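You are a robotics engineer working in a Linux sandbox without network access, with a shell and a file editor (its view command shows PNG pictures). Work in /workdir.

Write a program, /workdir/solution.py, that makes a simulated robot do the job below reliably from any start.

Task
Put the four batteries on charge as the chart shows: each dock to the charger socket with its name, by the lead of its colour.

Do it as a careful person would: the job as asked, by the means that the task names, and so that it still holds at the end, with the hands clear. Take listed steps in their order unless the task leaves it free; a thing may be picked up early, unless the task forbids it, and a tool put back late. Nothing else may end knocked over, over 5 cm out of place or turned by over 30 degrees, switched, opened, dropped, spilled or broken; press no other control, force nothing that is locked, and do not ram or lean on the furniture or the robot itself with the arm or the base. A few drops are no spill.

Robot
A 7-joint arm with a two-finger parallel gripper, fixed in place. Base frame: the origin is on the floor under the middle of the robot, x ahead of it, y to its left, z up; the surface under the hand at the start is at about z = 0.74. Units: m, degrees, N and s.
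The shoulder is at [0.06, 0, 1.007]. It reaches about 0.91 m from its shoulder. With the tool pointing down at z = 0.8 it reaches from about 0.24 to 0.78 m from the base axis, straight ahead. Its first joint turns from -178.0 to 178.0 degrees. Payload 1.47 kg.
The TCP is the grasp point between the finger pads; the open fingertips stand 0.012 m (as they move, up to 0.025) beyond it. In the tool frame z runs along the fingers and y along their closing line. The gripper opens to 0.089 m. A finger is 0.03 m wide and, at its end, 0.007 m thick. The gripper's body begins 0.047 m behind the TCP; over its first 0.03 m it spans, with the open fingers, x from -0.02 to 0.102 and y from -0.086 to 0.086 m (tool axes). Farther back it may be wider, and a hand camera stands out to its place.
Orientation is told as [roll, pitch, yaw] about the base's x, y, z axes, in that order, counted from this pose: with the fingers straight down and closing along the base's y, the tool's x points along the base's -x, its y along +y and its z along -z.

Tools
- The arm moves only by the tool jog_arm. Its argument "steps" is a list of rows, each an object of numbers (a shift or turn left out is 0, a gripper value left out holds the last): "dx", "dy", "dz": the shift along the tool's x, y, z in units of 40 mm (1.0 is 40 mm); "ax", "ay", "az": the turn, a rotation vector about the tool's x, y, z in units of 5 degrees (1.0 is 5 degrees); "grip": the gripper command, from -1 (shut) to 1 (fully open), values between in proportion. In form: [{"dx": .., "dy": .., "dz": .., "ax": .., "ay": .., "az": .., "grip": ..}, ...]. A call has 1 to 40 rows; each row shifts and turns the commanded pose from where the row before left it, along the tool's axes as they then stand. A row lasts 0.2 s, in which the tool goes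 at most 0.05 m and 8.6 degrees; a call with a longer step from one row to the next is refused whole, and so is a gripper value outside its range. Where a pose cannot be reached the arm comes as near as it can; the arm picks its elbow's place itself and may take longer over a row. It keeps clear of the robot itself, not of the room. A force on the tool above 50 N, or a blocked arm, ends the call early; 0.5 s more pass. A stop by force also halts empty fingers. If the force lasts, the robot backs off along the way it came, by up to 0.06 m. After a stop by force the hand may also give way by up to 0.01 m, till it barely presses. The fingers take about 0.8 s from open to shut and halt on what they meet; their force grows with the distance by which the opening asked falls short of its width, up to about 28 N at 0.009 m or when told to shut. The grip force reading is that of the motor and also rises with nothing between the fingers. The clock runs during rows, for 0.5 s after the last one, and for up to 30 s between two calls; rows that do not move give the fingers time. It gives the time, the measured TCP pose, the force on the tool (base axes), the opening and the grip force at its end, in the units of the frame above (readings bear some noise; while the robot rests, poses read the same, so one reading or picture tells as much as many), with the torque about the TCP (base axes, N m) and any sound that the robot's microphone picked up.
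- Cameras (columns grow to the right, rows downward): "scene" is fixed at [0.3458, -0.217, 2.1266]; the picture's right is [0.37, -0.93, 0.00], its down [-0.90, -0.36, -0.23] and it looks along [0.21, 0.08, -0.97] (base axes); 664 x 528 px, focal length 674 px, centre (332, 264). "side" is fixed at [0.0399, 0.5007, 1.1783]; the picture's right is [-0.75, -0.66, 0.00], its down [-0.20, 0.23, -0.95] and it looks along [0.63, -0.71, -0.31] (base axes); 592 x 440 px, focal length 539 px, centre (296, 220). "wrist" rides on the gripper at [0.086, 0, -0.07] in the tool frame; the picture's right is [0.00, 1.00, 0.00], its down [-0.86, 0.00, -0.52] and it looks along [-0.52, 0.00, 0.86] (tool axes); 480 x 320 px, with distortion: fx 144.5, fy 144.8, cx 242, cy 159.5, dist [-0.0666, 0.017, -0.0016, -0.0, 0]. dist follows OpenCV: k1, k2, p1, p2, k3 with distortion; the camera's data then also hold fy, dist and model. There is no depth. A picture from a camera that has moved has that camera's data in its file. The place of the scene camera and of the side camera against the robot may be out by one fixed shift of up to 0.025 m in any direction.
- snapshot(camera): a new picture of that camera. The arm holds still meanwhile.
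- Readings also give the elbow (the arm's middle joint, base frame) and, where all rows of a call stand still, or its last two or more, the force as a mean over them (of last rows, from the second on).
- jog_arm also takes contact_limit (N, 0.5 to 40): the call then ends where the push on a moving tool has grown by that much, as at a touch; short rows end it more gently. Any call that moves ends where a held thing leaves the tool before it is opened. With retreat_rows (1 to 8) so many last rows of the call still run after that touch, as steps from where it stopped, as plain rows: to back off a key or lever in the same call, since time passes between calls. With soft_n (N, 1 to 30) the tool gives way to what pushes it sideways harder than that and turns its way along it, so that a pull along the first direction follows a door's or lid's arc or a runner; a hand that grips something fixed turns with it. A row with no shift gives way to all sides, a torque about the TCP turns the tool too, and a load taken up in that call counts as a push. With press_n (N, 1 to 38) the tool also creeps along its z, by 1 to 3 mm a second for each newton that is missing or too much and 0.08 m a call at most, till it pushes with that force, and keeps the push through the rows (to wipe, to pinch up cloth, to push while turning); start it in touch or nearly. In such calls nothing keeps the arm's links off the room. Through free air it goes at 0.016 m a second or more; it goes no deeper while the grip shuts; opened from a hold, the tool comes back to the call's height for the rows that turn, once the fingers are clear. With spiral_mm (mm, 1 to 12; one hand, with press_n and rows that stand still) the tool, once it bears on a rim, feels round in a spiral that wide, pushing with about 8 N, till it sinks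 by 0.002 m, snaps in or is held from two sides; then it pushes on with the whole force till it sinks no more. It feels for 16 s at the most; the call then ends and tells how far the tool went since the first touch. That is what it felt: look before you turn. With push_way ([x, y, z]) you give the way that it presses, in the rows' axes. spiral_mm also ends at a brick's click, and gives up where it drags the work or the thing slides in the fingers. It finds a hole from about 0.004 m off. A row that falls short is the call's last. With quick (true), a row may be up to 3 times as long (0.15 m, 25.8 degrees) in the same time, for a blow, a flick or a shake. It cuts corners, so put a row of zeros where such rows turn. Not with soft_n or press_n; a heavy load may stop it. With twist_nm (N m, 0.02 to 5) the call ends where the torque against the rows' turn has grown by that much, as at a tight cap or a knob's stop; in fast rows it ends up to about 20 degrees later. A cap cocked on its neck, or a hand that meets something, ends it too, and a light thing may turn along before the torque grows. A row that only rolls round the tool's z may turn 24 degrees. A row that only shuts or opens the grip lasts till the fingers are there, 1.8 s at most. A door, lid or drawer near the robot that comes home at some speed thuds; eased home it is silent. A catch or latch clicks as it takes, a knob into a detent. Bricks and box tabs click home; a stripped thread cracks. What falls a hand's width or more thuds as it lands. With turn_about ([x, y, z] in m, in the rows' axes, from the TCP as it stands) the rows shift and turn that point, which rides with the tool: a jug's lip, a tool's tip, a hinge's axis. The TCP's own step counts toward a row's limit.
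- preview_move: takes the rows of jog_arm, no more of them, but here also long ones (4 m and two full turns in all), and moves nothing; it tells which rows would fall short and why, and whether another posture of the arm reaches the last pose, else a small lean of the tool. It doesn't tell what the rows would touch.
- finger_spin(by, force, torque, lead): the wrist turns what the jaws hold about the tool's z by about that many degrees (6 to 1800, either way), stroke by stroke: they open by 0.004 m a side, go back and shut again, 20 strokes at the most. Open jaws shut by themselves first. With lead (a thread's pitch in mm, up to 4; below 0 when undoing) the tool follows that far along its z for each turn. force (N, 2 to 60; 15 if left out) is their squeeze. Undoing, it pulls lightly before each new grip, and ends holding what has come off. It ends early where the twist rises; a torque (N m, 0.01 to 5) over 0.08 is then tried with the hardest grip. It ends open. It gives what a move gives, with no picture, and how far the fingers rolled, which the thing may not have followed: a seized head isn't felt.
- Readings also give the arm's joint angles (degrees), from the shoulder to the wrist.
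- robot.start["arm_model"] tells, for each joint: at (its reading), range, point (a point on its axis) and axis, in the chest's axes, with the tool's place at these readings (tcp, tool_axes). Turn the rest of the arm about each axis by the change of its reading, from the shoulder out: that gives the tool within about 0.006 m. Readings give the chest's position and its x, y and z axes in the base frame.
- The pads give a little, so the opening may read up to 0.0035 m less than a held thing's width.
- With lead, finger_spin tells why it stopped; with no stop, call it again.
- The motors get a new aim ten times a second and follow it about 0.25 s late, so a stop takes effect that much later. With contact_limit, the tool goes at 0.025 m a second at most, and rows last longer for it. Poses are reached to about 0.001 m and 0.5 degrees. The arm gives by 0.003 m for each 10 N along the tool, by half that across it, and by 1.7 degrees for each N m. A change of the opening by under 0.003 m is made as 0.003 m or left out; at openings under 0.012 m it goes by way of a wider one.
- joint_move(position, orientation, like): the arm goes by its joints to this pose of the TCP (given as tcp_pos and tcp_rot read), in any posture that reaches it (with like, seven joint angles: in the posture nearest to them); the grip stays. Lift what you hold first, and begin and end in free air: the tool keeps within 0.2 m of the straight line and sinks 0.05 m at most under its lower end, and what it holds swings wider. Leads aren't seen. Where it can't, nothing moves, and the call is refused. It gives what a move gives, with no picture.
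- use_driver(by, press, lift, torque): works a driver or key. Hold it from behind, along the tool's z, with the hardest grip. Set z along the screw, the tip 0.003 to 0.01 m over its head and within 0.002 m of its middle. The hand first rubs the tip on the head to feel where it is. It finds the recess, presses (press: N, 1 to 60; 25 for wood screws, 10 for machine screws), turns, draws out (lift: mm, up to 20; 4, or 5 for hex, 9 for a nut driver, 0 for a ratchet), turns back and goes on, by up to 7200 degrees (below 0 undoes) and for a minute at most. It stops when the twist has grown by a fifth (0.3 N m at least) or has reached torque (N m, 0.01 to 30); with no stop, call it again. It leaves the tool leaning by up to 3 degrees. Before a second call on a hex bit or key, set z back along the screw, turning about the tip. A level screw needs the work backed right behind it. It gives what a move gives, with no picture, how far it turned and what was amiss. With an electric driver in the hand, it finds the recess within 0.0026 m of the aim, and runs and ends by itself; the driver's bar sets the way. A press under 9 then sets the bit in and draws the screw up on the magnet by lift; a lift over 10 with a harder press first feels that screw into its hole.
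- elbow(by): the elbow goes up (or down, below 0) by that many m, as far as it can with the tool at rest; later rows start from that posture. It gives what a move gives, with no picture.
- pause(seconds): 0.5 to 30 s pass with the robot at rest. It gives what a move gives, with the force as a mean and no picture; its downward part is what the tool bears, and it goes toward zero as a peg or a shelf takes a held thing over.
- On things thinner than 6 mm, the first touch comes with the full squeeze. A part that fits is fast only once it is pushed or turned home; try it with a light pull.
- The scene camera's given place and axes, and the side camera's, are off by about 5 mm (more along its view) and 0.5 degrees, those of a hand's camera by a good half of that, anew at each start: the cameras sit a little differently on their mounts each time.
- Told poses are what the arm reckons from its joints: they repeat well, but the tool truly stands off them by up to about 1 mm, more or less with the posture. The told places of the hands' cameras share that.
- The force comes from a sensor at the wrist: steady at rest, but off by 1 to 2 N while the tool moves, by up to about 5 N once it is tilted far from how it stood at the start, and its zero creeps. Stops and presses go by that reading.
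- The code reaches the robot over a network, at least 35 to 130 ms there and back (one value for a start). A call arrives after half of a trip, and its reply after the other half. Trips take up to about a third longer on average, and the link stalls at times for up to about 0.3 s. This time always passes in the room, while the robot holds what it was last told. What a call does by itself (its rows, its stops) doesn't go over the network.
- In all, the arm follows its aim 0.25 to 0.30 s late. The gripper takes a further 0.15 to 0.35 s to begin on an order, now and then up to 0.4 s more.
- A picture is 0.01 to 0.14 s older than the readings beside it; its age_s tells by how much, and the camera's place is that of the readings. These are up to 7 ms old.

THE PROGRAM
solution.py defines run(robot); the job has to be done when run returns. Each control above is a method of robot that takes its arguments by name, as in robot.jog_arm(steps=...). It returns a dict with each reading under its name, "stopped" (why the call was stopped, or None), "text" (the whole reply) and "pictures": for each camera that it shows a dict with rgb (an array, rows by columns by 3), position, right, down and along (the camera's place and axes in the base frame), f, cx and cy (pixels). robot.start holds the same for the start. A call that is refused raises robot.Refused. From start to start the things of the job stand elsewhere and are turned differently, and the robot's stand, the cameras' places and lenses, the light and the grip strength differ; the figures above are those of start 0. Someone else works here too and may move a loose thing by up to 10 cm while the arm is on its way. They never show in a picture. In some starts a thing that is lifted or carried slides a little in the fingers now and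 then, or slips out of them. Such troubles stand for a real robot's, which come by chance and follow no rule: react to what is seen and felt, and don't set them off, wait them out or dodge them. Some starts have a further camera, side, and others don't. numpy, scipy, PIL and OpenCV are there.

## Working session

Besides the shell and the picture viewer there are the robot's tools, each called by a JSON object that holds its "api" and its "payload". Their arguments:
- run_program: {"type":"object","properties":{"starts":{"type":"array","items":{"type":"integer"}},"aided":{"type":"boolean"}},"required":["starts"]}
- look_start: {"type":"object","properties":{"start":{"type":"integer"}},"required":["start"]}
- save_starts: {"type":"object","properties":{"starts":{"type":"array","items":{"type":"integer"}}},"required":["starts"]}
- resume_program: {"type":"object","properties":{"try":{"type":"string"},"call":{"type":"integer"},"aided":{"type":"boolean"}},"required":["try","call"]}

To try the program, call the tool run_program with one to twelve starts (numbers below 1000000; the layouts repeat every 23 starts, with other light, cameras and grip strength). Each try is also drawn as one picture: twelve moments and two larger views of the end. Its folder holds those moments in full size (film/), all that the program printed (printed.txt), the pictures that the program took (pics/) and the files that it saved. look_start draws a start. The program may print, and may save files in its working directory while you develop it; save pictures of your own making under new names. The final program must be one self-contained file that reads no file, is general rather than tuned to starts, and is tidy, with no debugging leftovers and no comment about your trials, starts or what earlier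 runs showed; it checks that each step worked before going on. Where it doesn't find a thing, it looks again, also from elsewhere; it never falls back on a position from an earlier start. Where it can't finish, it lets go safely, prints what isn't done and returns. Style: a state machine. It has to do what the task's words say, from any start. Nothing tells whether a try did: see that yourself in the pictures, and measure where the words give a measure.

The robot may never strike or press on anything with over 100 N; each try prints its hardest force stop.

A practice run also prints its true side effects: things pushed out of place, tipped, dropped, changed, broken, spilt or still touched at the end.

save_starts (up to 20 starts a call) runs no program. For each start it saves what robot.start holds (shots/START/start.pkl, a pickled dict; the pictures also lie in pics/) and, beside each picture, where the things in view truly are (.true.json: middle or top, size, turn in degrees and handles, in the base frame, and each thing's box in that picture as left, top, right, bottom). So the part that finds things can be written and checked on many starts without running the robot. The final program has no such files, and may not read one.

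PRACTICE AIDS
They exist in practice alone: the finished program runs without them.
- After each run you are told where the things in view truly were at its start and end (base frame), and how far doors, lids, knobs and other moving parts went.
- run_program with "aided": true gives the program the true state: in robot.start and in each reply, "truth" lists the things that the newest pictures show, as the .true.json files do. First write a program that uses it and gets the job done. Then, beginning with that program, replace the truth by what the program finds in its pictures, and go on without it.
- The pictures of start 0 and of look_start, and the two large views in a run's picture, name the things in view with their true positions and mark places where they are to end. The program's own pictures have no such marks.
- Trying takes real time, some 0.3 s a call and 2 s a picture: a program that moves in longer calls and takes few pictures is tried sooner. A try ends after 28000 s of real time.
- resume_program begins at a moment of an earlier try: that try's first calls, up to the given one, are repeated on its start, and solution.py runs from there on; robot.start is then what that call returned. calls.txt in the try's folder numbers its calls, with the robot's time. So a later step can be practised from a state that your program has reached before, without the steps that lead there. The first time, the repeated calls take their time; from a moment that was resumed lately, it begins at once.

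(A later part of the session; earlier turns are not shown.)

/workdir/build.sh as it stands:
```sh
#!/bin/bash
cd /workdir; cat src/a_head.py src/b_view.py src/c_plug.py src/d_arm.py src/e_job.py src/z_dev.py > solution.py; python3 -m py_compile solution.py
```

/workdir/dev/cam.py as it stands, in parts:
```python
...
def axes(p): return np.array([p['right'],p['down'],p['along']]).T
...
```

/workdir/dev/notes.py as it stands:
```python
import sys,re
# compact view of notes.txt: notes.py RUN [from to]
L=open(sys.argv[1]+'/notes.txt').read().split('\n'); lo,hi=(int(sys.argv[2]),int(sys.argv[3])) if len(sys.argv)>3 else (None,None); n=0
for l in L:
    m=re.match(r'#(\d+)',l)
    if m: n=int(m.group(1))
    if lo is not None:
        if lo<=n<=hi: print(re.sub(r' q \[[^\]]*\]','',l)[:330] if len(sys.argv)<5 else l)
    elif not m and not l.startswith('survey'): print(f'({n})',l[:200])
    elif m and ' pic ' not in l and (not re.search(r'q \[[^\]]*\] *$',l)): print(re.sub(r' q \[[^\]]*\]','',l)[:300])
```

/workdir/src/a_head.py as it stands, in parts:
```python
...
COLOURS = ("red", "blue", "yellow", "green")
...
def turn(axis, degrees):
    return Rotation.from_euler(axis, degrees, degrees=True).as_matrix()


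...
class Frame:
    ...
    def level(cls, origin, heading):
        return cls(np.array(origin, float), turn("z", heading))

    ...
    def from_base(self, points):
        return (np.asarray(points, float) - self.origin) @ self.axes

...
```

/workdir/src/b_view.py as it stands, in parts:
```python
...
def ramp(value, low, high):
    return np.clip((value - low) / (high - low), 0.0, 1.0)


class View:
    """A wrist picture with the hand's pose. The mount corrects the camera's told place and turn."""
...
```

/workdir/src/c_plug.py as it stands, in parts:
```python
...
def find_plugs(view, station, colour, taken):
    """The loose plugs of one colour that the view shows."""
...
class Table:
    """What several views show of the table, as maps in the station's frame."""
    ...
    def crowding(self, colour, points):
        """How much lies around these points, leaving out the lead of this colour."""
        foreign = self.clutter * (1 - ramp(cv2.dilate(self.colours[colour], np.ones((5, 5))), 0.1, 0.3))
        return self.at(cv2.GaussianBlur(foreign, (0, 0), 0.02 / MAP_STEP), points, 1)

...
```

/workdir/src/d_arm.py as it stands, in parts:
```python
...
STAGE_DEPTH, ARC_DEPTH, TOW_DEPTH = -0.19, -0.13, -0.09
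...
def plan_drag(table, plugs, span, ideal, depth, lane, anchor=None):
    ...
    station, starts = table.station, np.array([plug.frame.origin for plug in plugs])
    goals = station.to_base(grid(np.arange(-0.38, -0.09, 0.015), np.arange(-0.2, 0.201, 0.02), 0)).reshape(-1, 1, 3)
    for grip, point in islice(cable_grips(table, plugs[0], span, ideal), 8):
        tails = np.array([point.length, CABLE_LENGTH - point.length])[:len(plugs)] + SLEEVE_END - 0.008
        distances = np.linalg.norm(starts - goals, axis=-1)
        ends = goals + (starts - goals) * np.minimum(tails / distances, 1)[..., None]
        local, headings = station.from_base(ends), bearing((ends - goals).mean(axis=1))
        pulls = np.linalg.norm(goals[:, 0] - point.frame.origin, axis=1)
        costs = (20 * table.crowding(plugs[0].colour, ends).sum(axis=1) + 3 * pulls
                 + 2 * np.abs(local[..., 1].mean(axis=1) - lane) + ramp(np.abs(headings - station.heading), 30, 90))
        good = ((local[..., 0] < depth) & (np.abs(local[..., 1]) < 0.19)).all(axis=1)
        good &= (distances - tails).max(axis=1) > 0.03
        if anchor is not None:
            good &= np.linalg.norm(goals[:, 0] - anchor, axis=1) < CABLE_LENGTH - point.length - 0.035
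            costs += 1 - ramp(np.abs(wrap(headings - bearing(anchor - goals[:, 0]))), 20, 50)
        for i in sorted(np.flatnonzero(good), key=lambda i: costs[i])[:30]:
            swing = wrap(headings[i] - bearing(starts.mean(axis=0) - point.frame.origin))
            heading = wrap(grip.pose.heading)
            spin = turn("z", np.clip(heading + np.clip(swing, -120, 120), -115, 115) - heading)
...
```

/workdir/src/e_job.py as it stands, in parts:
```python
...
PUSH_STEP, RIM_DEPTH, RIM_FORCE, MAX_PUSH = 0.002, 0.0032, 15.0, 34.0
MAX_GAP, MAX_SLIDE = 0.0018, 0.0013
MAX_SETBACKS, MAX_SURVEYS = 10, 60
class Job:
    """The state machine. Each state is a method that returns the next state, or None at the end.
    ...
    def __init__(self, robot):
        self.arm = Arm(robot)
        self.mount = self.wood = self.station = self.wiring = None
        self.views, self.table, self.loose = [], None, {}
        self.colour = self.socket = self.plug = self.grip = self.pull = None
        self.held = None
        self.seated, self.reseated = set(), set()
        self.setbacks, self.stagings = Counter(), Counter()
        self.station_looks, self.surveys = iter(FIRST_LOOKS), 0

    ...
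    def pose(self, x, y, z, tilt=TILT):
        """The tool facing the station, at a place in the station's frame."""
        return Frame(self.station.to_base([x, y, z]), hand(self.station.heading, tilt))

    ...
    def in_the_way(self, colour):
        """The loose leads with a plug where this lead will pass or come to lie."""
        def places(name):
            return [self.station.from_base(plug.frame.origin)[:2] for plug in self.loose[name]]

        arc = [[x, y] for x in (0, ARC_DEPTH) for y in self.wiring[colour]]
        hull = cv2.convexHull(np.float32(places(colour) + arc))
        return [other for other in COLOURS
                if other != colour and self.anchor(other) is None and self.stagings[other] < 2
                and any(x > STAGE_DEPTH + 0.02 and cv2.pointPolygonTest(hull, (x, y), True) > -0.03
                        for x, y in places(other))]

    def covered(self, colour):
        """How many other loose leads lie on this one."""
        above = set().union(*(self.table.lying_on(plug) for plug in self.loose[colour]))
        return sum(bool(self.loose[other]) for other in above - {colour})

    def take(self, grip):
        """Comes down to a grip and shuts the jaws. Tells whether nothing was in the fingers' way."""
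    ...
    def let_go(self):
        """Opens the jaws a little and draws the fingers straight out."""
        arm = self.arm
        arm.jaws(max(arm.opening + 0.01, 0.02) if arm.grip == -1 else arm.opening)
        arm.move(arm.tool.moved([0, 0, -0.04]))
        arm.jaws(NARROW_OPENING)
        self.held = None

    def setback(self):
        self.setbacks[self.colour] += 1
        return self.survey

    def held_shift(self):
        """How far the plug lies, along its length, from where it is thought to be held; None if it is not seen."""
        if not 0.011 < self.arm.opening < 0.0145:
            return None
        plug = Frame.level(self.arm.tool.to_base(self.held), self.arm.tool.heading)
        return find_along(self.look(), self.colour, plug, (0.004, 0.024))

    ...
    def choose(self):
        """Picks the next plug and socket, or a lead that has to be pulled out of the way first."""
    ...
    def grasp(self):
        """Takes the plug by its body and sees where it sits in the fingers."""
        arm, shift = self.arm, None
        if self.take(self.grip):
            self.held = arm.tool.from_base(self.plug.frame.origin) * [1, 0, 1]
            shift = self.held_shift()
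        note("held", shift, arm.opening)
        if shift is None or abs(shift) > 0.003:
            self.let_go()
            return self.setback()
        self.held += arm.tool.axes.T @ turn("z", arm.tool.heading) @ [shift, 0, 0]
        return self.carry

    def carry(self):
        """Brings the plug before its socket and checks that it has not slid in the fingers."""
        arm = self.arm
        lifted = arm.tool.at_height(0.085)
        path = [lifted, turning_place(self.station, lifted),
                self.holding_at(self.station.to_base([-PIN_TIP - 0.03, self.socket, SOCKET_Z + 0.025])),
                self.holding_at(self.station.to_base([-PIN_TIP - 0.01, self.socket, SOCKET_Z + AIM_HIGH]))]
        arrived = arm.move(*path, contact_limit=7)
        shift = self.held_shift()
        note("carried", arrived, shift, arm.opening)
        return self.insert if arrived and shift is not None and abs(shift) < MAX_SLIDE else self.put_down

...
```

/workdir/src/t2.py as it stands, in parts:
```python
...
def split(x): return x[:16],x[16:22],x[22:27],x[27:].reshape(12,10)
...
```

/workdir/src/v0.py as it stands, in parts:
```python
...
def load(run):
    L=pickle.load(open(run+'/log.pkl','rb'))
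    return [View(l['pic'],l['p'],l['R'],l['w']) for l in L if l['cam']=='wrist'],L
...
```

View /workdir/tmp/sheet.png

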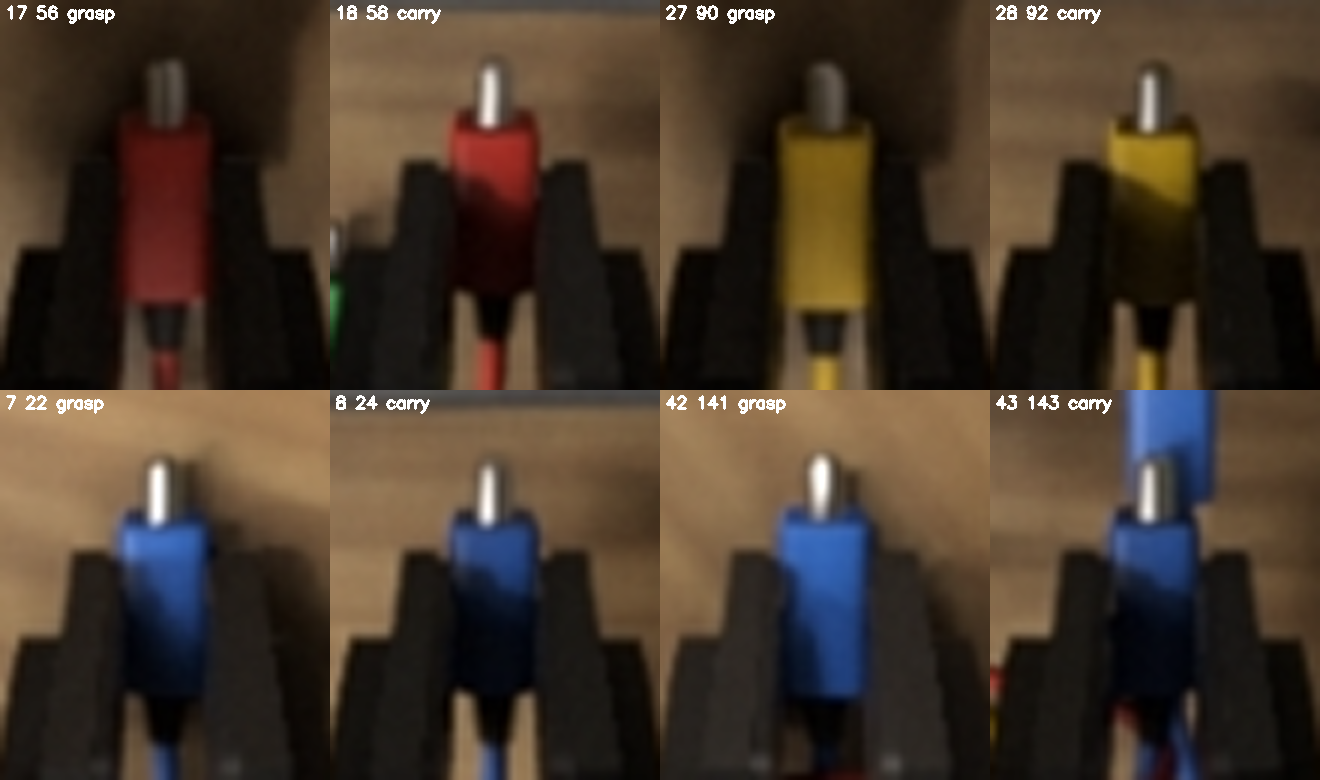

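```bash
cd /workdir; python3 - <<'EOF'
s=open('src/e_job.py').read()
s=s.replace('''        arm, shift = self.arm, None
        if self.take(self.grip):
            self.held = arm.tool.from_base(self.plug.frame.origin) * [1, 0, 1]
            shift = self.held_shift()
        note("held", shift, arm.opening)
        if shift is None or abs(shift) > 0.003:
            self.let_go()
            return self.setback()
        self.held += arm.tool.axes.T @ turn("z", arm.tool.heading) @ [shift, 0, 0]
        return self.carry
''','''        arm, self.first_shift = self.arm, None
        if self.take(self.grip):
            self.held = arm.tool.from_base(self.plug.frame.origin) * [1, 0, 1]
            self.first_shift = self.held_shift()
        note("held", self.first_shift, arm.opening)
        if self.first_shift is None or abs(self.first_shift) > 2 * MAX_SLIDE:
            self.let_go()
            return self.setback()
        return self.carry
''')
s=s.replace("return self.insert if arrived and shift is not None and abs(shift) < MAX_SLIDE else self.put_down","""firm = shift is not None and abs(shift - self.first_shift) < MAX_SLIDE
        return self.insert if arrived and firm else self.put_down""")
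s=s.replace("MAX_GAP, MAX_SLIDE = 0.0018, 0.0013","MAX_GAP, MAX_SLIDE = 0.0016, 0.0022")
s=s.replace("        self.held = None\n        self.seated","        self.held = self.first_shift = None\n        self.seated")
open('src/e_job.py','w').write(s)
EOF
cat > dev/plan.py <<'EOF'
# offline check of choose/plan on recorded survey views
import pickle,time,sys
exec(''.join(open(f'src/{n}.py').read() for n in 'a_head b_view c_plug d_arm e_job'.split()))
np.set_printoptions(precision=3,suppress=True,linewidth=200)
def note(*a): print('   ',*a)
cal=pickle.load(open('tmp/cal.pkl','rb'))
for s in range(12):
    L=[l for l in pickle.load(open(f'runs/006_start{s}/log.pkl','rb')) if l['cam']=='wrist']
    m,o,h,w=cal[s]; V=[View(l['pic'],Frame(l['p'],l['R']),l['w'],m,w) for l in L]
    class R: start=dict(tcp_pos=[0,0,0],tcp_rot=[0,0,0],width=0,contact_force=[0,0,0],text='',stopped=None,**{'joint angles':[0]*7})
    j=Job(R); j.station=st=Frame.level(o,h); j.wiring=dict(red=(0.217,0.06),blue=(0.129,-0.02),yellow=(-0.129,0.02),green=(-0.217,-0.06))
    j.table=Table([V[7],V[0]],st,[]); j.loose={c:find_plugs(V[7],st,c,[]) for c in COLOURS}
    t=time.time(); n=j.choose(); print(s,n.__name__,j.colour,j.socket,round(time.time()-t,2))
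    if j.pull: print('     ',st.from_base(j.pull.grip.pose.origin),round(j.pull.grip.pose.heading),round(j.pull.grip.clutter),'->',st.from_base(j.pull.goal.origin),round(j.pull.goal.heading))
EOF
OMP_NUM_THREADS=1 python3 dev/plan.py; ./build.sh
```

```text
    stage red for blue True
0 drag red None 0.09
      [-0.249 -0.14   0.027] 9 245 -> [-0.38   0.12   0.029] -56
    stage red for yellow True
1 drag red None 0.09
      [-0.299 -0.015  0.027] 30 11 -> [-0.35  -0.     0.029] 30
    stage red for yellow True
2 drag red None 0.08
      [-0.269 -0.006  0.026] 25 14 -> [-0.38   0.14   0.028] 7
    stage green for blue True
3 drag green None 0.08
      [-0.213 -0.009  0.026] -46 0 -> [-0.35   0.02   0.028] -49
    stage red for yellow True
4 drag red None 0.08
      [-0.23   0.045  0.026] 10 5 -> [-0.335  0.1    0.028] 11
    stage red for blue True
5 drag red None 0.09
      [-0.244  0.027  0.026] 5 87 -> [-0.38   0.18   0.028] -3
    stage red for green True
6 drag red None 0.09
      [-0.285 -0.122  0.027] -72 5 -> [-0.38   0.1    0.029] -115
    stage yellow for green True
7 drag yellow None 0.09
      [-0.312 -0.202  0.026] 62 2 -> [-0.35  -0.18   0.028] 53
    stage red for green True
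8 drag red None 0.09
      [-0.279 -0.025  0.027] 2 214 -> [-0.38   0.2    0.029] -37
    stage red for green True
9 drag red None 0.09
      [-0.261 -0.108  0.026] 19 0 -> [-0.35   0.2    0.028] -55
    stage green for blue True
10 drag green None 0.08
      [-0.26   0.078  0.026] -50 0 -> [-0.35   0.02   0.028] -35
    stage red for green True
11 drag red None 0.09
      [-0.284 -0.144  0.027] -80 4 -> [-0.38   0.12   0.029] -115
```

```bash
cd /workdir; python3 - <<'EOF'
s=open('src/d_arm.py').read()
old=s[s.index('        costs = (20 * table.crowding(plugs[0]'):s.index('        good = ((local')]
new='''        crowding = table.crowding(plugs[0].colour, np.hstack([ends, ends, (starts + ends) / 2, goals])).sum(axis=1)
        costs = (10 * crowding + 6 * pulls + 2 * np.abs(local[..., 1].mean(axis=1) - lane)
                 + ramp(np.abs(headings - station.heading), 30, 90))
'''
s=s.replace(old,new); open('src/d_arm.py','w').write(s)
EOF
cat >> dev/plan.py <<'EOF'
    j.stagings.clear(); print('     ',{c:(j.in_the_way(c),j.covered(c)) for c in COLOURS})
EOF
OMP_NUM_THREADS=1 python3 dev/plan.py | grep -v '^    stage'
```

```text
0 drag red None 0.08
      [-0.249 -0.14   0.027] 9 245 -> [-0.335  0.1    0.029] -58
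      {'red': (['blue', 'green'], 1), 'blue': (['red', 'green'], 0), 'yellow': (['red', 'green'], 0), 'green': (['red', 'yellow'], 1)}
1 drag red None 0.09
      [-0.299 -0.015  0.027] 30 11 -> [-0.35  -0.02   0.029] 36
      {'red': (['blue', 'green'], 0), 'blue': (['red', 'green'], 0), 'yellow': (['red', 'green'], 0), 'green': (['red', 'yellow'], 0)}
2 drag red None 0.07
      [-0.269 -0.006  0.026] 25 14 -> [-0.335 -0.18   0.028] 72
      {'red': (['blue', 'green'], 1), 'blue': (['red', 'green'], 0), 'yellow': (['red'], 0), 'green': (['red', 'yellow'], 1)}
3 drag green None 0.07
      [-0.213 -0.009  0.026] -46 0 -> [-0.335  0.14   0.028] -71
      {'red': (['blue', 'green'], 0), 'blue': (['green'], 0), 'yellow': (['red', 'green'], 0), 'green': (['red', 'yellow'], 0)}
4 drag red None 0.07
      [-0.23   0.045  0.026] 10 5 -> [-0.335  0.1    0.028] 11
      {'red': (['green'], 0), 'blue': (['red', 'green'], 0), 'yellow': (['red'], 0), 'green': (['red', 'yellow'], 0)}
5 drag red None 0.08
      [-0.244  0.027  0.026] 5 87 -> [-0.335 -0.18   0.028] 65
      {'red': (['blue', 'green'], 1), 'blue': (['red', 'green'], 0), 'yellow': (['red', 'green'], 0), 'green': (['red', 'yellow'], 1)}
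6 drag red None 0.08
      [-0.285 -0.122  0.027] -72 5 -> [-0.365  0.1    0.029] -115
      {'red': (['blue', 'green'], 0), 'blue': (['red', 'green'], 0), 'yellow': (['red', 'green'], 1), 'green': (['red', 'yellow'], 0)}
7 drag yellow None 0.08
      [-0.312 -0.202  0.026] 62 2 -> [-0.35  -0.18   0.028] 53
      {'red': (['blue', 'green'], 1), 'blue': (['red', 'green'], 0), 'yellow': (['red', 'green'], 0), 'green': (['red', 'yellow'], 0)}
8 drag red None 0.08
      [-0.279 -0.025  0.027] 2 214 -> [-0.365  0.02   0.029] -7
      {'red': (['blue', 'green'], 0), 'blue': (['red', 'green'], 0), 'yellow': (['red', 'green'], 0), 'green': (['red', 'yellow'], 0)}
9 drag red None 0.09
      [-0.261 -0.108  0.026] 19 0 -> [-0.335  0.2    0.028] -57
      {'red': (['blue', 'green'], 0), 'blue': (['red', 'green'], 0), 'yellow': (['red', 'green'], 1), 'green': (['red', 'yellow'], 0)}
10 drag green None 0.07
      [-0.26   0.078  0.026] -50 0 -> [-0.35   0.04   0.028] -39
      {'red': (['blue', 'green'], 0), 'blue': (['green'], 0), 'yellow': (['red', 'green'], 0), 'green': (['red', 'yellow'], 0)}
11 drag red None 0.08
      [-0.284 -0.144  0.027] -80 4 -> [-0.38   0.2    0.029] -115
      {'red': (['blue', 'green'], 1), 'blue': (['red', 'green'], 0), 'yellow': (['red', 'green'], 1), 'green': (['red', 'yellow'], 0)}
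```

```bash
cd /workdir; python3 - <<'EOF'
s=open('src/e_job.py').read()
s=s.replace('''        arc = [[x, y] for x in (0, ARC_DEPTH) for y in self.wiring[colour]]
''','''        sockets = self.wiring[colour]
        arc = [[x, y] for x in (0, 0.6 * ARC_DEPTH) for y in sockets] + [[ARC_DEPTH, np.mean(sockets)]]
''').replace("(x, y), True) > -0.03","(x, y), True) > -0.025")
open('src/e_job.py','w').write(s)
EOF
./build.sh
```

```text
(no output)
```

{"api": "run_program", "payload": {"starts": [0,4,9], "aided": true}}

```text
start 0: the program ran to its end; ended at 458 s after 290 calls; force stops 0; side effects: none; picture: runs/010_start0/film.png
truly, at the start (base frame, m): red lead middle [0.501, -0.184, 0.743]; red plug middle [0.589, -0.12, 0.746], turned -70.0 degrees; red plug middle [0.608, -0.177, 0.746], turned -70.0 degrees; blue lead middle [0.497, 0.078, 0.744]; blue plug middle [0.596, 0.126, 0.746], turned -75.0 degrees; blue plug middle [0.599, 0.074, 0.747], turned -75.0 degrees; yellow lead middle [0.467, -0.249, 0.744]; yellow plug middle [0.57, -0.218, 0.747], turned -87.0 degrees; yellow plug middle [0.572, -0.277, 0.746], turned -90.0 degrees; green lead middle [0.538, 0.016, 0.743]; green plug middle [0.645, 0.008, 0.746], turned -110.0 degrees; green plug middle [0.624, -0.048, 0.746], turned -110.0 degrees; orange t-shirt middle [0.557, 0.274, 0.777], its own corners (two of the hem, then the upper outer ends) [[0.577, 0.219, 0.743], [0.54, 0.273, 0.741], [0.574, 0.367, 0.741], [0.607, 0.295, 0.741]], the middle of its top edge [0.574, 0.313, 0.793], 17% lying open
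truly, at the end (base frame, m): red lead middle [0.606, 0.055, 0.76]; red plug middle [0.701, 0.127, 0.776], turned -89.0 degrees; red plug middle [0.701, -0.03, 0.777], turned -90.0 degrees; blue lead middle [0.604, -0.036, 0.758]; blue plug middle [0.701, 0.039, 0.776], turned -89.0 degrees; blue plug middle [0.7, -0.11, 0.776], turned -91.0 degrees; yellow lead middle [0.605, -0.143, 0.758]; yellow plug middle [0.702, -0.07, 0.776], turned -90.0 degrees; yellow plug middle [0.702, -0.219, 0.776], turned -90.0 degrees; green lead middle [0.605, -0.231, 0.758]; green plug middle [0.701, -0.15, 0.775], turned -90.0 degrees; green plug middle [0.7, -0.307, 0.776], turned -90.0 degrees; orange t-shirt middle [0.557, 0.274, 0.777], its own corners (two of the hem, then the upper outer ends) [[0.577, 0.219, 0.743], [0.54, 0.273, 0.741], [0.574, 0.367, 0.741], [0.607, 0.295, 0.741]], the middle of its top edge [0.574, 0.313, 0.793], 17% lying open
All four docks are connected.

start 4: the program ran to its end; ended at 503 s after 312 calls; force stops 0; side effects: none; picture: runs/010_start4/film.png
truly, at the start (base frame, m): red lead middle [0.53, -0.089, 0.743]; red plug middle [0.637, -0.099, 0.746], turned -112.0 degrees; red plug middle [0.615, -0.155, 0.746], turned -112.0 degrees; blue lead middle [0.439, 0.096, 0.743]; blue plug middle [0.543, 0.123, 0.746], turned -92.0 degrees; blue plug middle [0.541, 0.063, 0.746], turned -92.0 degrees; yellow lead middle [0.534, -0.35, 0.743]; yellow plug middle [0.617, -0.292, 0.746], turned -62.0 degrees; yellow plug middle [0.645, -0.344, 0.746], turned -62.0 degrees; green lead middle [0.562, 0.021, 0.747]; green plug middle [0.672, 0.03, 0.746], turned -107.0 degrees; green plug middle [0.654, -0.028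, 0.746], turned -107.0 degrees; orange t-shirt middle [0.557, 0.274, 0.777], its own corners (two of the hem, then the upper outer ends) [[0.577, 0.219, 0.743], [0.54, 0.273, 0.741], [0.575, 0.366, 0.741], [0.607, 0.295, 0.741]], the middle of its top edge [0.574, 0.313, 0.793], 17% lying open
truly, at the end (base frame, m): red lead middle [0.605, 0.051, 0.758]; red plug middle [0.701, 0.126, 0.776], turned -88.0 degrees; red plug middle [0.7, -0.029, 0.776], turned -92.0 degrees; blue lead middle [0.605, -0.038, 0.759]; blue plug middle [0.702, 0.039, 0.776], turned -90.0 degrees; blue plug middle [0.702, -0.11, 0.776], turned -90.0 degrees; yellow lead middle [0.605, -0.135, 0.759]; yellow plug middle [0.701, -0.07, 0.776], turned -89.0 degrees; yellow plug middle [0.701, -0.219, 0.776], turned -91.0 degrees; green lead middle [0.606, -0.232, 0.762]; green plug middle [0.701, -0.15, 0.776], turned -90.0 degrees; green plug middle [0.702, -0.307, 0.776], turned -90.0 degrees; orange t-shirt middle [0.557, 0.274, 0.777], its own corners (two of the hem, then the upper outer ends) [[0.577, 0.219, 0.743], [0.54, 0.273, 0.741], [0.575, 0.366, 0.741], [0.607, 0.295, 0.741]], the middle of its top edge [0.574, 0.313, 0.793], 17% lying open
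All four docks are connected.

start 9: the program ran to its end; ended at 866 s after 544 calls; force stops 0; side effects: none; picture: runs/010_start9/film.png
truly, at the start (base frame, m): red lead middle [0.48, -0.061, 0.744]; red plug middle [0.574, -0.012, 0.746], turned -78.0 degrees; red plug middle [0.588, -0.065, 0.747], turned -78.0 degrees; blue lead middle [0.52, 0.254, 0.743]; blue plug middle [0.626, 0.236, 0.746], turned -116.0 degrees; blue plug middle [0.6, 0.182, 0.746], turned -116.0 degrees; yellow lead middle [0.469, -0.102, 0.744]; yellow plug middle [0.581, -0.146, 0.746], turned -120.0 degrees; yellow plug middle [0.504, -0.2, 0.746], turned -138.0 degrees; green lead middle [0.539, 0.025, 0.743]; green plug middle [0.635, 0.075, 0.746], turned -79.0 degrees; green plug middle [0.647, 0.016, 0.746], turned -79.0 degrees
truly, at the end (base frame, m): red lead middle [0.606, 0.136, 0.758]; red plug middle [0.701, 0.227, 0.776], turned -88.0 degrees; red plug middle [0.7, 0.07, 0.775], turned -90.0 degrees; blue lead middle [0.604, 0.061, 0.758]; blue plug middle [0.701, 0.139, 0.776], turned -89.0 degrees; blue plug middle [0.701, -0.01, 0.776], turned -90.0 degrees; yellow lead middle [0.676, -0.001, 0.772]; yellow plug middle [0.701, -0.118, 0.776], turned -93.0 degrees; yellow plug middle [0.699, 0.031, 0.776], turned -93.0 degrees; green lead middle [0.607, -0.134, 0.758]; green plug middle [0.702, -0.05, 0.776], turned -90.0 degrees; green plug middle [0.701, -0.207, 0.776], turned -90.0 degrees; orange t-shirt middle [0.557, 0.374, 0.777], its own corners (two of the hem, then the upper outer ends) [[0.577, 0.319, 0.743], [0.54, 0.373, 0.741], [0.574, 0.467, 0.741], [0.607, 0.395, 0.741]], the middle of its top edge [0.574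, 0.413, 0.793], 17% lying open
Not done: not connected are the leads red, yellow.
```

```bash
cd /workdir; python3 dev/notes.py runs/010_start0 | cut -c1-170; echo; python3 dev/notes.py runs/010_start9 | cut -c1-170
```

```text
(15) station [0.7153 -0.09082 0.7395] -0.1046 {red:[0.217 0.06] blue:[0.129 -0.02] yellow:[-0.129 0.02] green:[-0.217 -0.06]}
(19) stage green for blue True
(19) drag green [-0.2381 0.1059 0.02647] -56 0.5469 to [-0.35 -1.119e-16 0.02847] -28.87
(23) taken True 0.0033
(34) approach blue -0.02 [-0.1163 0.1634] 15.01 1.059 [0 0.028]
(39) held -0.001 0.0132
(41) carried True -0.0022 0.0132
#51 nudge t85 [0.6868 -0.1106 0.7991] [-0.2 19 -179.9] F [-15.8 1 3.5] w 0.0129 27.9  heard: snap
(51) push blue -0.02 home -0.6:0 0.7:3 1.5:4 2.4:6 3.6:9 4.2:12 5.3:15 5.6:18 8.1:16 [-16.2 1.7 4]
(57) verify blue -0.02 0.0014
(63) approach blue 0.129 [-0.1174 0.1975] 66.47 1.042 [0 0.028]
(68) held -0.001 0.0132
(70) carried True -0.0018 0.0132
#79 nudge t127 [0.6883 0.0384 0.7997] [0.2 19 -180] F [-7.9 -2 -0.3] w 0.0129 27.8  heard: snap
(79) push blue 0.129 home -1.7:-0 0.3:1 1.6:3 3.0:4 4.0:5 4.9:8 7.4:8 9.1:8 [-8.2 -1.1 0.2]
(85) verify blue 0.129 -2.949e-17
(91) approach red 0.217 [-0.1262 -0.03104] 21.41 0.9757 [0 0.028]
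(96) held -0.0014 0.0129
(98) carried True -0.0022 0.0129
#107 nudge t174 [0.6892 0.1264 0.7988] [0.1 19.3 179.9] F [-8.4 -1.7 0.4] w 0.0129 28.5  heard: snap
(107) push red 0.217 home -1.3:0 0.5:1 1.4:3 2.5:3 3.7:6 4.8:9 6.1:9 9.1:8 [-8.4 -1 0.9]
(113) verify red 0.217 -2.949e-17
(119) approach red 0.06 [-0.2021 -0.03043] -89.67 1.033 [0 0.028]
(124) held -0.0038 0.0132
(126) carried True -0.0022 0.0132
#140 nudge t225 [0.6908 -0.0307 0.7991] [-0.2 18.4 180] F [-28.6 1.1 8.6] w 0.0129 27.6  heard: snap
(140) push red 0.06 home -1.3:-0 0.7:0 2.2:2 3.3:5 4.3:7 5.3:9 5.6:13 5.8:19 6.0:23 6.2:27 8.7:26 9.2:29 11.1:28 [-28.2 1.5 9.3]
(146) verify red 0.06 -0.0002
(152) approach yellow 0.02 [-0.1466 -0.127] -2.042 0.9933 [3.499 0.028]
(157) held -0.0012 0.0132
(159) carried True -0.0014 0.0129
#168 nudge t267 [0.6876 -0.0708 0.7999] [-0.1 19.2 179.8] F [-8.3 0.1 0.1] w 0.0129 27.5  heard: snap
(168) push yellow 0.02 home -1.3:-0 0.1:1 1.3:4 2.6:4 3.8:6 4.8:8 7.1:7 9.0:8 [-8 1.1 0.1]
(174) verify yellow 0.02 -0.0002
(180) approach yellow -0.129 [-0.1347 -0.1804] -70.29 1.019 [0 0.028]
(185) held -0.0036 0.0132
(187) carried True -0.0022 0.0129
#197 nudge t310 [0.6886 -0.2196 0.7991] [-0.3 19.3 179.9] F [-12.7 1.9 2.6] w 0.0129 27.5  heard: snap
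(197) push yellow -0.129 home -1.9:-0 0.4:-0 1.5:2 2.9:4 3.8:5 4.7:9 5.5:11 8.0:12 10.0:13 [-12.6 2.2 2.8]
(203) verify yellow -0.129 -2.949e-17
(211) approach green -0.217 [-0.1868 0.006391] 6.308 1.068 [1.565 0.028]
(216) held -0.0014 0.0132
(218) carried True -0.0022 0.0129
#227 nudge t359 [0.6876 -0.3075 0.7992] [-0.3 19.5 179.7] F [-10.3 3 1.7] w 0.0129 27.9  heard: snap
(227) push green -0.217 home -1.0:0 0.9:1 1.4:3 2.5:5 3.9:6 5.1:9 7.1:10 8.5:11 [-10.5 3.6 1.9]
(233) verify green -0.217 0.0008
(243) approach green -0.06 [-0.1712 0.04316] 88.98 0.7643 [39.88 0.028]
(243) tow True
(243) drag green [-0.1722 -0.004827 0.02647] 88.98 1.988 to [-0.23 -0.12 0.02847] 70.33
(247) taken True 0.0033
(258) approach green -0.06 [-0.2142 -0.07676] 86.95 1.044 [0 0.028]
(263) held -0.001 0.0129
(265) carried True -0.0008 0.0129
#277 nudge t442 [0.6887 -0.1508 0.7989] [-0.4 18.4 179.8] F [-24.8 3.9 6.8] w 0.0129 27.5  heard: snap
(277) push green -0.06 home -1.2:-0 -0.2:3 0.7:5 1.8:5 3.0:8 4.1:11 4.6:15 4.9:19 5.7:22 6.9:22 8.6:25 [-24.9 4.6 7.1]
(283) verify green -0.06 0.0004
(285) inspect red 0.217 0.0002
(285) inspect blue 0.129 0.0008
(287) inspect red 0.06 -0.0006
(287) inspect yellow 0.02 -0.0002
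(287) inspect blue -0.02 0.0012
(287) inspect green -0.06 0.0006
(289) inspect yellow -0.129 -0.0006
(289) inspect green -0.217 0.0008
(290) 

(15) station [0.7155 0.01197 0.74] 0.1845 {red:[0.217 0.06] blue:[0.129 -0.02] yellow:[-0.129 0.02] green:[-0.217 -0.06]}
(19) stage green for blue True
(19) drag green [-0.2345 -0.01332 0.02602] -40.38 6.121 to [-0.35 0.14 0.02802] -77.35
(23) taken True 0.0032
(34) approach blue -0.02 [-0.1155 0.1711] -25.79 1.042 [0 0.028]
(39) held -0.0018 0.0133
(41) carried True -0.0018 0.0129
#51 nudge t93 [0.6901 -0.0088 0.799] [-0.3 19.3 -179.9] F [-11.3 -0.1 2] w 0.0129 28.3  heard: snap
(51) push blue -0.02 home -1.8:-0 0.2:0 1.3:2 1.9:4 3.4:5 4.6:9 5.4:11 7.2:11 9.5:11 [-11.1 0.1 2.3]
(57) verify blue -0.02 -0.0014
(63) approach blue 0.129 [-0.08662 0.2081] 55.08 1.012 [0 0.028]
(68) held -0.0006 0.0129
(70) carried True -0.002 0.0133
#79 nudge t137 [0.6895 0.1403 0.7996] [-0.1 19.6 -179.8] F [-8.9 -2.2 0.9] w 0.0129 28.2  heard: snap
(79) push blue 0.129 home -0.8:-0 0.6:0 1.5:3 2.9:5 4.2:6 5.3:9 6.1:12 9.0:9 [-8.5 -1.9 0.9]
(85) verify blue 0.129 -0.0006
(91) approach red 0.217 [-0.14 -0.02792] 13.12 0.9329 [0 0.028]
(96) held -0.0006 0.0133
(98) carried True -0.0012 0.0133
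#108 nudge t186 [0.6882 0.2284 0.7996] [0 18.9 180] F [-16 -3.7 4.6] w 0.0129 28.1  heard: snap
(108) push red 0.217 home -0.9:0 0.4:1 1.6:3 2.1:7 3.7:9 4.2:11 5.0:15 6.7:15 8.6:16 [-15.6 -3.2 4.6]
(114) verify red 0.217 -0.0008
(128) approach red 0.06 [-0.1158 -0.0393] -50.34 1.03 [0 0.028]
(133) held -0.0028 0.0133
(135) carried True -0.002 0.0133
#144 nudge t241 [0.6878 0.0718 0.7999] [0.2 19.4 -179.9] F [-10.9 0 1.6] w 0.0129 28  heard: snap
(144) push red 0.06 home -0.7:0 0.9:1 1.7:3 2.5:5 3.9:6 5.1:10 5.7:12 8.4:11 [-10.7 0.3 1.8]
(150) verify red 0.06 -0.0004
(162) stage yellow for green True
(162) drag yellow [-0.1447 0.09321 0.02602] -26.99 328.8 to [-0.305 -1.115e-16 0.02802] 43.6
#165 move t272 [0.5712 0.105 0.7823] [0 0 153.1] F [0.4 -0.6 1.5] w 0.022 0.3 stopped in row 1: the force on the tool changed by as much as was asked; the commanded pose 
(165) taken False 0.022
(182) stage yellow for green True
(182) drag yellow [-0.1507 0.09754 0.02602] -20.75 339.6 to [-0.305 0.02 0.02802] 41.53
#185 move t303 [0.5648 0.1092 0.7813] [-0.2 0 159.1] F [0 -0.6 2.4] w 0.022 0 stopped in row 1: the force on the tool changed by as much as was asked; the commanded pose 
(185) taken False 0.022
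(202) approach green -0.217 [-0.1847 0.07232] -64.91 0.8294 [114.1 0.019]
(202) tow True
(202) drag green [-0.2081 0.1254 0.02602] -64.91 0 to [-0.29 0.12 0.02802] -23.09
(206) taken True 0.0032
(225) approach yellow 0.02 [-0.2038 -0.06602] -98.8 0.8826 [0 0.028]
(225) tow True
(225) drag yellow [-0.1943 -0.008857 0.02602] 81.2 0 to [-0.275 -0.02 0.02802] 115
(229) taken True 0.0028
(242) approach yellow -0.129 [-0.1399 -0.05765] -85.68 0.9891 [0 0.028]
(247) held -0.0038 0.0133
(249) carried True -0.002 0.0133
#260 nudge t429 [0.6897 -0.1177 0.7993] [-0.2 18.9 -179.8] F [-22.8 1.9 8.5] w 0.0129 27.8  heard: snap
(260) push yellow -0.129 home -0.7:-0 1.0:1 1.7:3 3.1:5 3.8:8 4.7:12 5.8:16 6.3:19 7.7:19 9.2:23 [-22.6 1.8 8.2]
(266) verify yellow -0.129 -0.0002
(272) approach yellow 0.02 [-0.26 -0.02553] -134 0.7644 [0 0.028]
(277) held -0.0028 0.0133
(279) carried True -0.001 0.0133
(296) push yellow 0.02 stuck -1.2:0 0.3:2 1.1:4 2.0:7 2.9:10 3.5:13 4.0:16 4.9:20 6.0:21 6.6:25 7.1:27 7.5:31 9.3:33 12.0:30 13.0:33 13.7:34 [-33.9 -0.6 10.2]
(302) verify yellow 0.02 0.0004
(316) push yellow 0.02 stuck -5.2:5 -4.6:9 -4.0:13 -3.8:16 -3.3:20 -2.8:25 -2.6:28 -2.1:32 -2.0:35 [-34.6 -1.1 13.4]
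(322) verify yellow 0.02 None
(336) approach green -0.217 [-0.2512 0.07742] -67.06 1.035 [0 0.028]
(341) held -0.0028 0.0129
(343) carried True -0.001 0.0129
#353 nudge t583 [0.6885 -0.2058 0.7995] [0 18.9 -179.9] F [-15.8 2.5 4] w 0.0133 27.3  heard: snap
(353) push green -0.217 home -1.1:-0 -0.1:3 1.0:6 2.0:6 2.9:8 3.7:12 4.4:15 6.4:16 8.3:16 [-15.6 2.4 3.8]
(359) verify green -0.217 -0.0002
(373) approach green -0.06 [-0.183 0.04027] 63.23 1.028 [72.56 0.019]
(373) tow True
(373) drag green [-0.1997 -0.01321 0.02602] -74.77 0.1424 to [-0.215 -0.12 0.02802] -68.72
(377) taken True 0.0035
(396) approach green -0.06 [-0.2138 -0.06325] 65.13 1.019 [0 0.028]
(396) tow True
(396) drag green [-0.2302 -0.1173 0.02602] -78.87 0 to [-0.23 -0.16 0.02802] -71.51
(400) taken True 0.0032
(419) approach green -0.06 [-0.2275 -0.1038] 69.57 1.021 [0 0.028]
#422 move t693 [0.4837 -0.1033 0.7784] [0.3 19.2 -109.8] F [-0.3 0.7 0.2] w 0.0273 0.1 stopped in row 1: the arm was blocked (forearm on something outside); the commanded
(422) held None 0.0273
(441) approach green -0.06 [-0.2274 -0.1038] 69.73 1.025 [0 0.028]
(446) held 0.0004 0.0129
(448) carried True -0.0012 0.0129
#457 nudge t751 [0.6898 -0.0485 0.7985] [0.1 19.4 -179.9] F [-10.7 1 2.2] w 0.0129 28.1  heard: snap
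(457) push green -0.06 home -1.0:-0 0.6:1 1.9:4 2.8:5 3.8:7 5.2:10 7.0:10 9.3:10 [-10.1 0.9 1.9]
(463) verify green -0.06 -0.0012
#474 move t774 [0.445 -0.1002 0.8909] [0.2 16.7 -179.5] F [-0.4 0.2 0.1] w 0.0301 0 stopped in row 10: the arm was blocked (forearm on something outside); the commanded p
(477) inspect red 0.217 None
(477) inspect blue 0.129 -0.0006
(479) inspect red 0.06 None
(479) inspect yellow 0.02 None
(479) inspect blue -0.02 -0.0032
(479) inspect green -0.06 -0.0012
#480 move t782 [0.6161 -0.1211 0.8507] [0 20.1 -179.5] F [-0.4 0.2 0.1] w 0.0301 0.2 stopped in row 7: the arm was blocked (forearm on something outside); the commanded p
(481) inspect yellow -0.129 0.0002
(481) inspect green -0.217 0.0002
(483) verify red 0.06 -0.0002
(499) inspect red 0.217 None
(499) inspect blue 0.129 -2.949e-17
(501) inspect red 0.06 None
(501) inspect yellow 0.02 None
(501) inspect blue -0.02 -0.0026
(501) inspect green -0.06 -0.0008
(503) inspect yellow -0.129 None
(503) inspect green -0.217 -0.0002
(505) verify red 0.06 0.0006
(519) inspect red 0.217 None
(519) inspect blue 0.129 0.0002
(521) inspect red 0.06 None
(521) inspect yellow 0.02 None
(521) inspect blue -0.02 -0.0028
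(521) inspect green -0.06 -0.0008
(523) inspect yellow -0.129 None
(523) inspect green -0.217 0.0006
(525) verify red 0.06 0.0008
(539) inspect red 0.217 None
(539) inspect blue 0.129 -0.0004
(541) inspect red 0.06 None
(541) inspect yellow 0.02 None
(541) inspect blue -0.02 -0.0034
(541) inspect green -0.06 -0.0012
#542 move t863 [0.616 -0.1479 0.8498] [-0.1 20.1 -179.6] F [-0.1 0.2 0.1] w 0.0301 0.1 stopped in row 7: the arm was blocked (forearm on something outside); the commanded
(543) inspect yellow -0.129 -2.949e-17
(543) inspect green -0.217 -2.949e-17
(544) 
```

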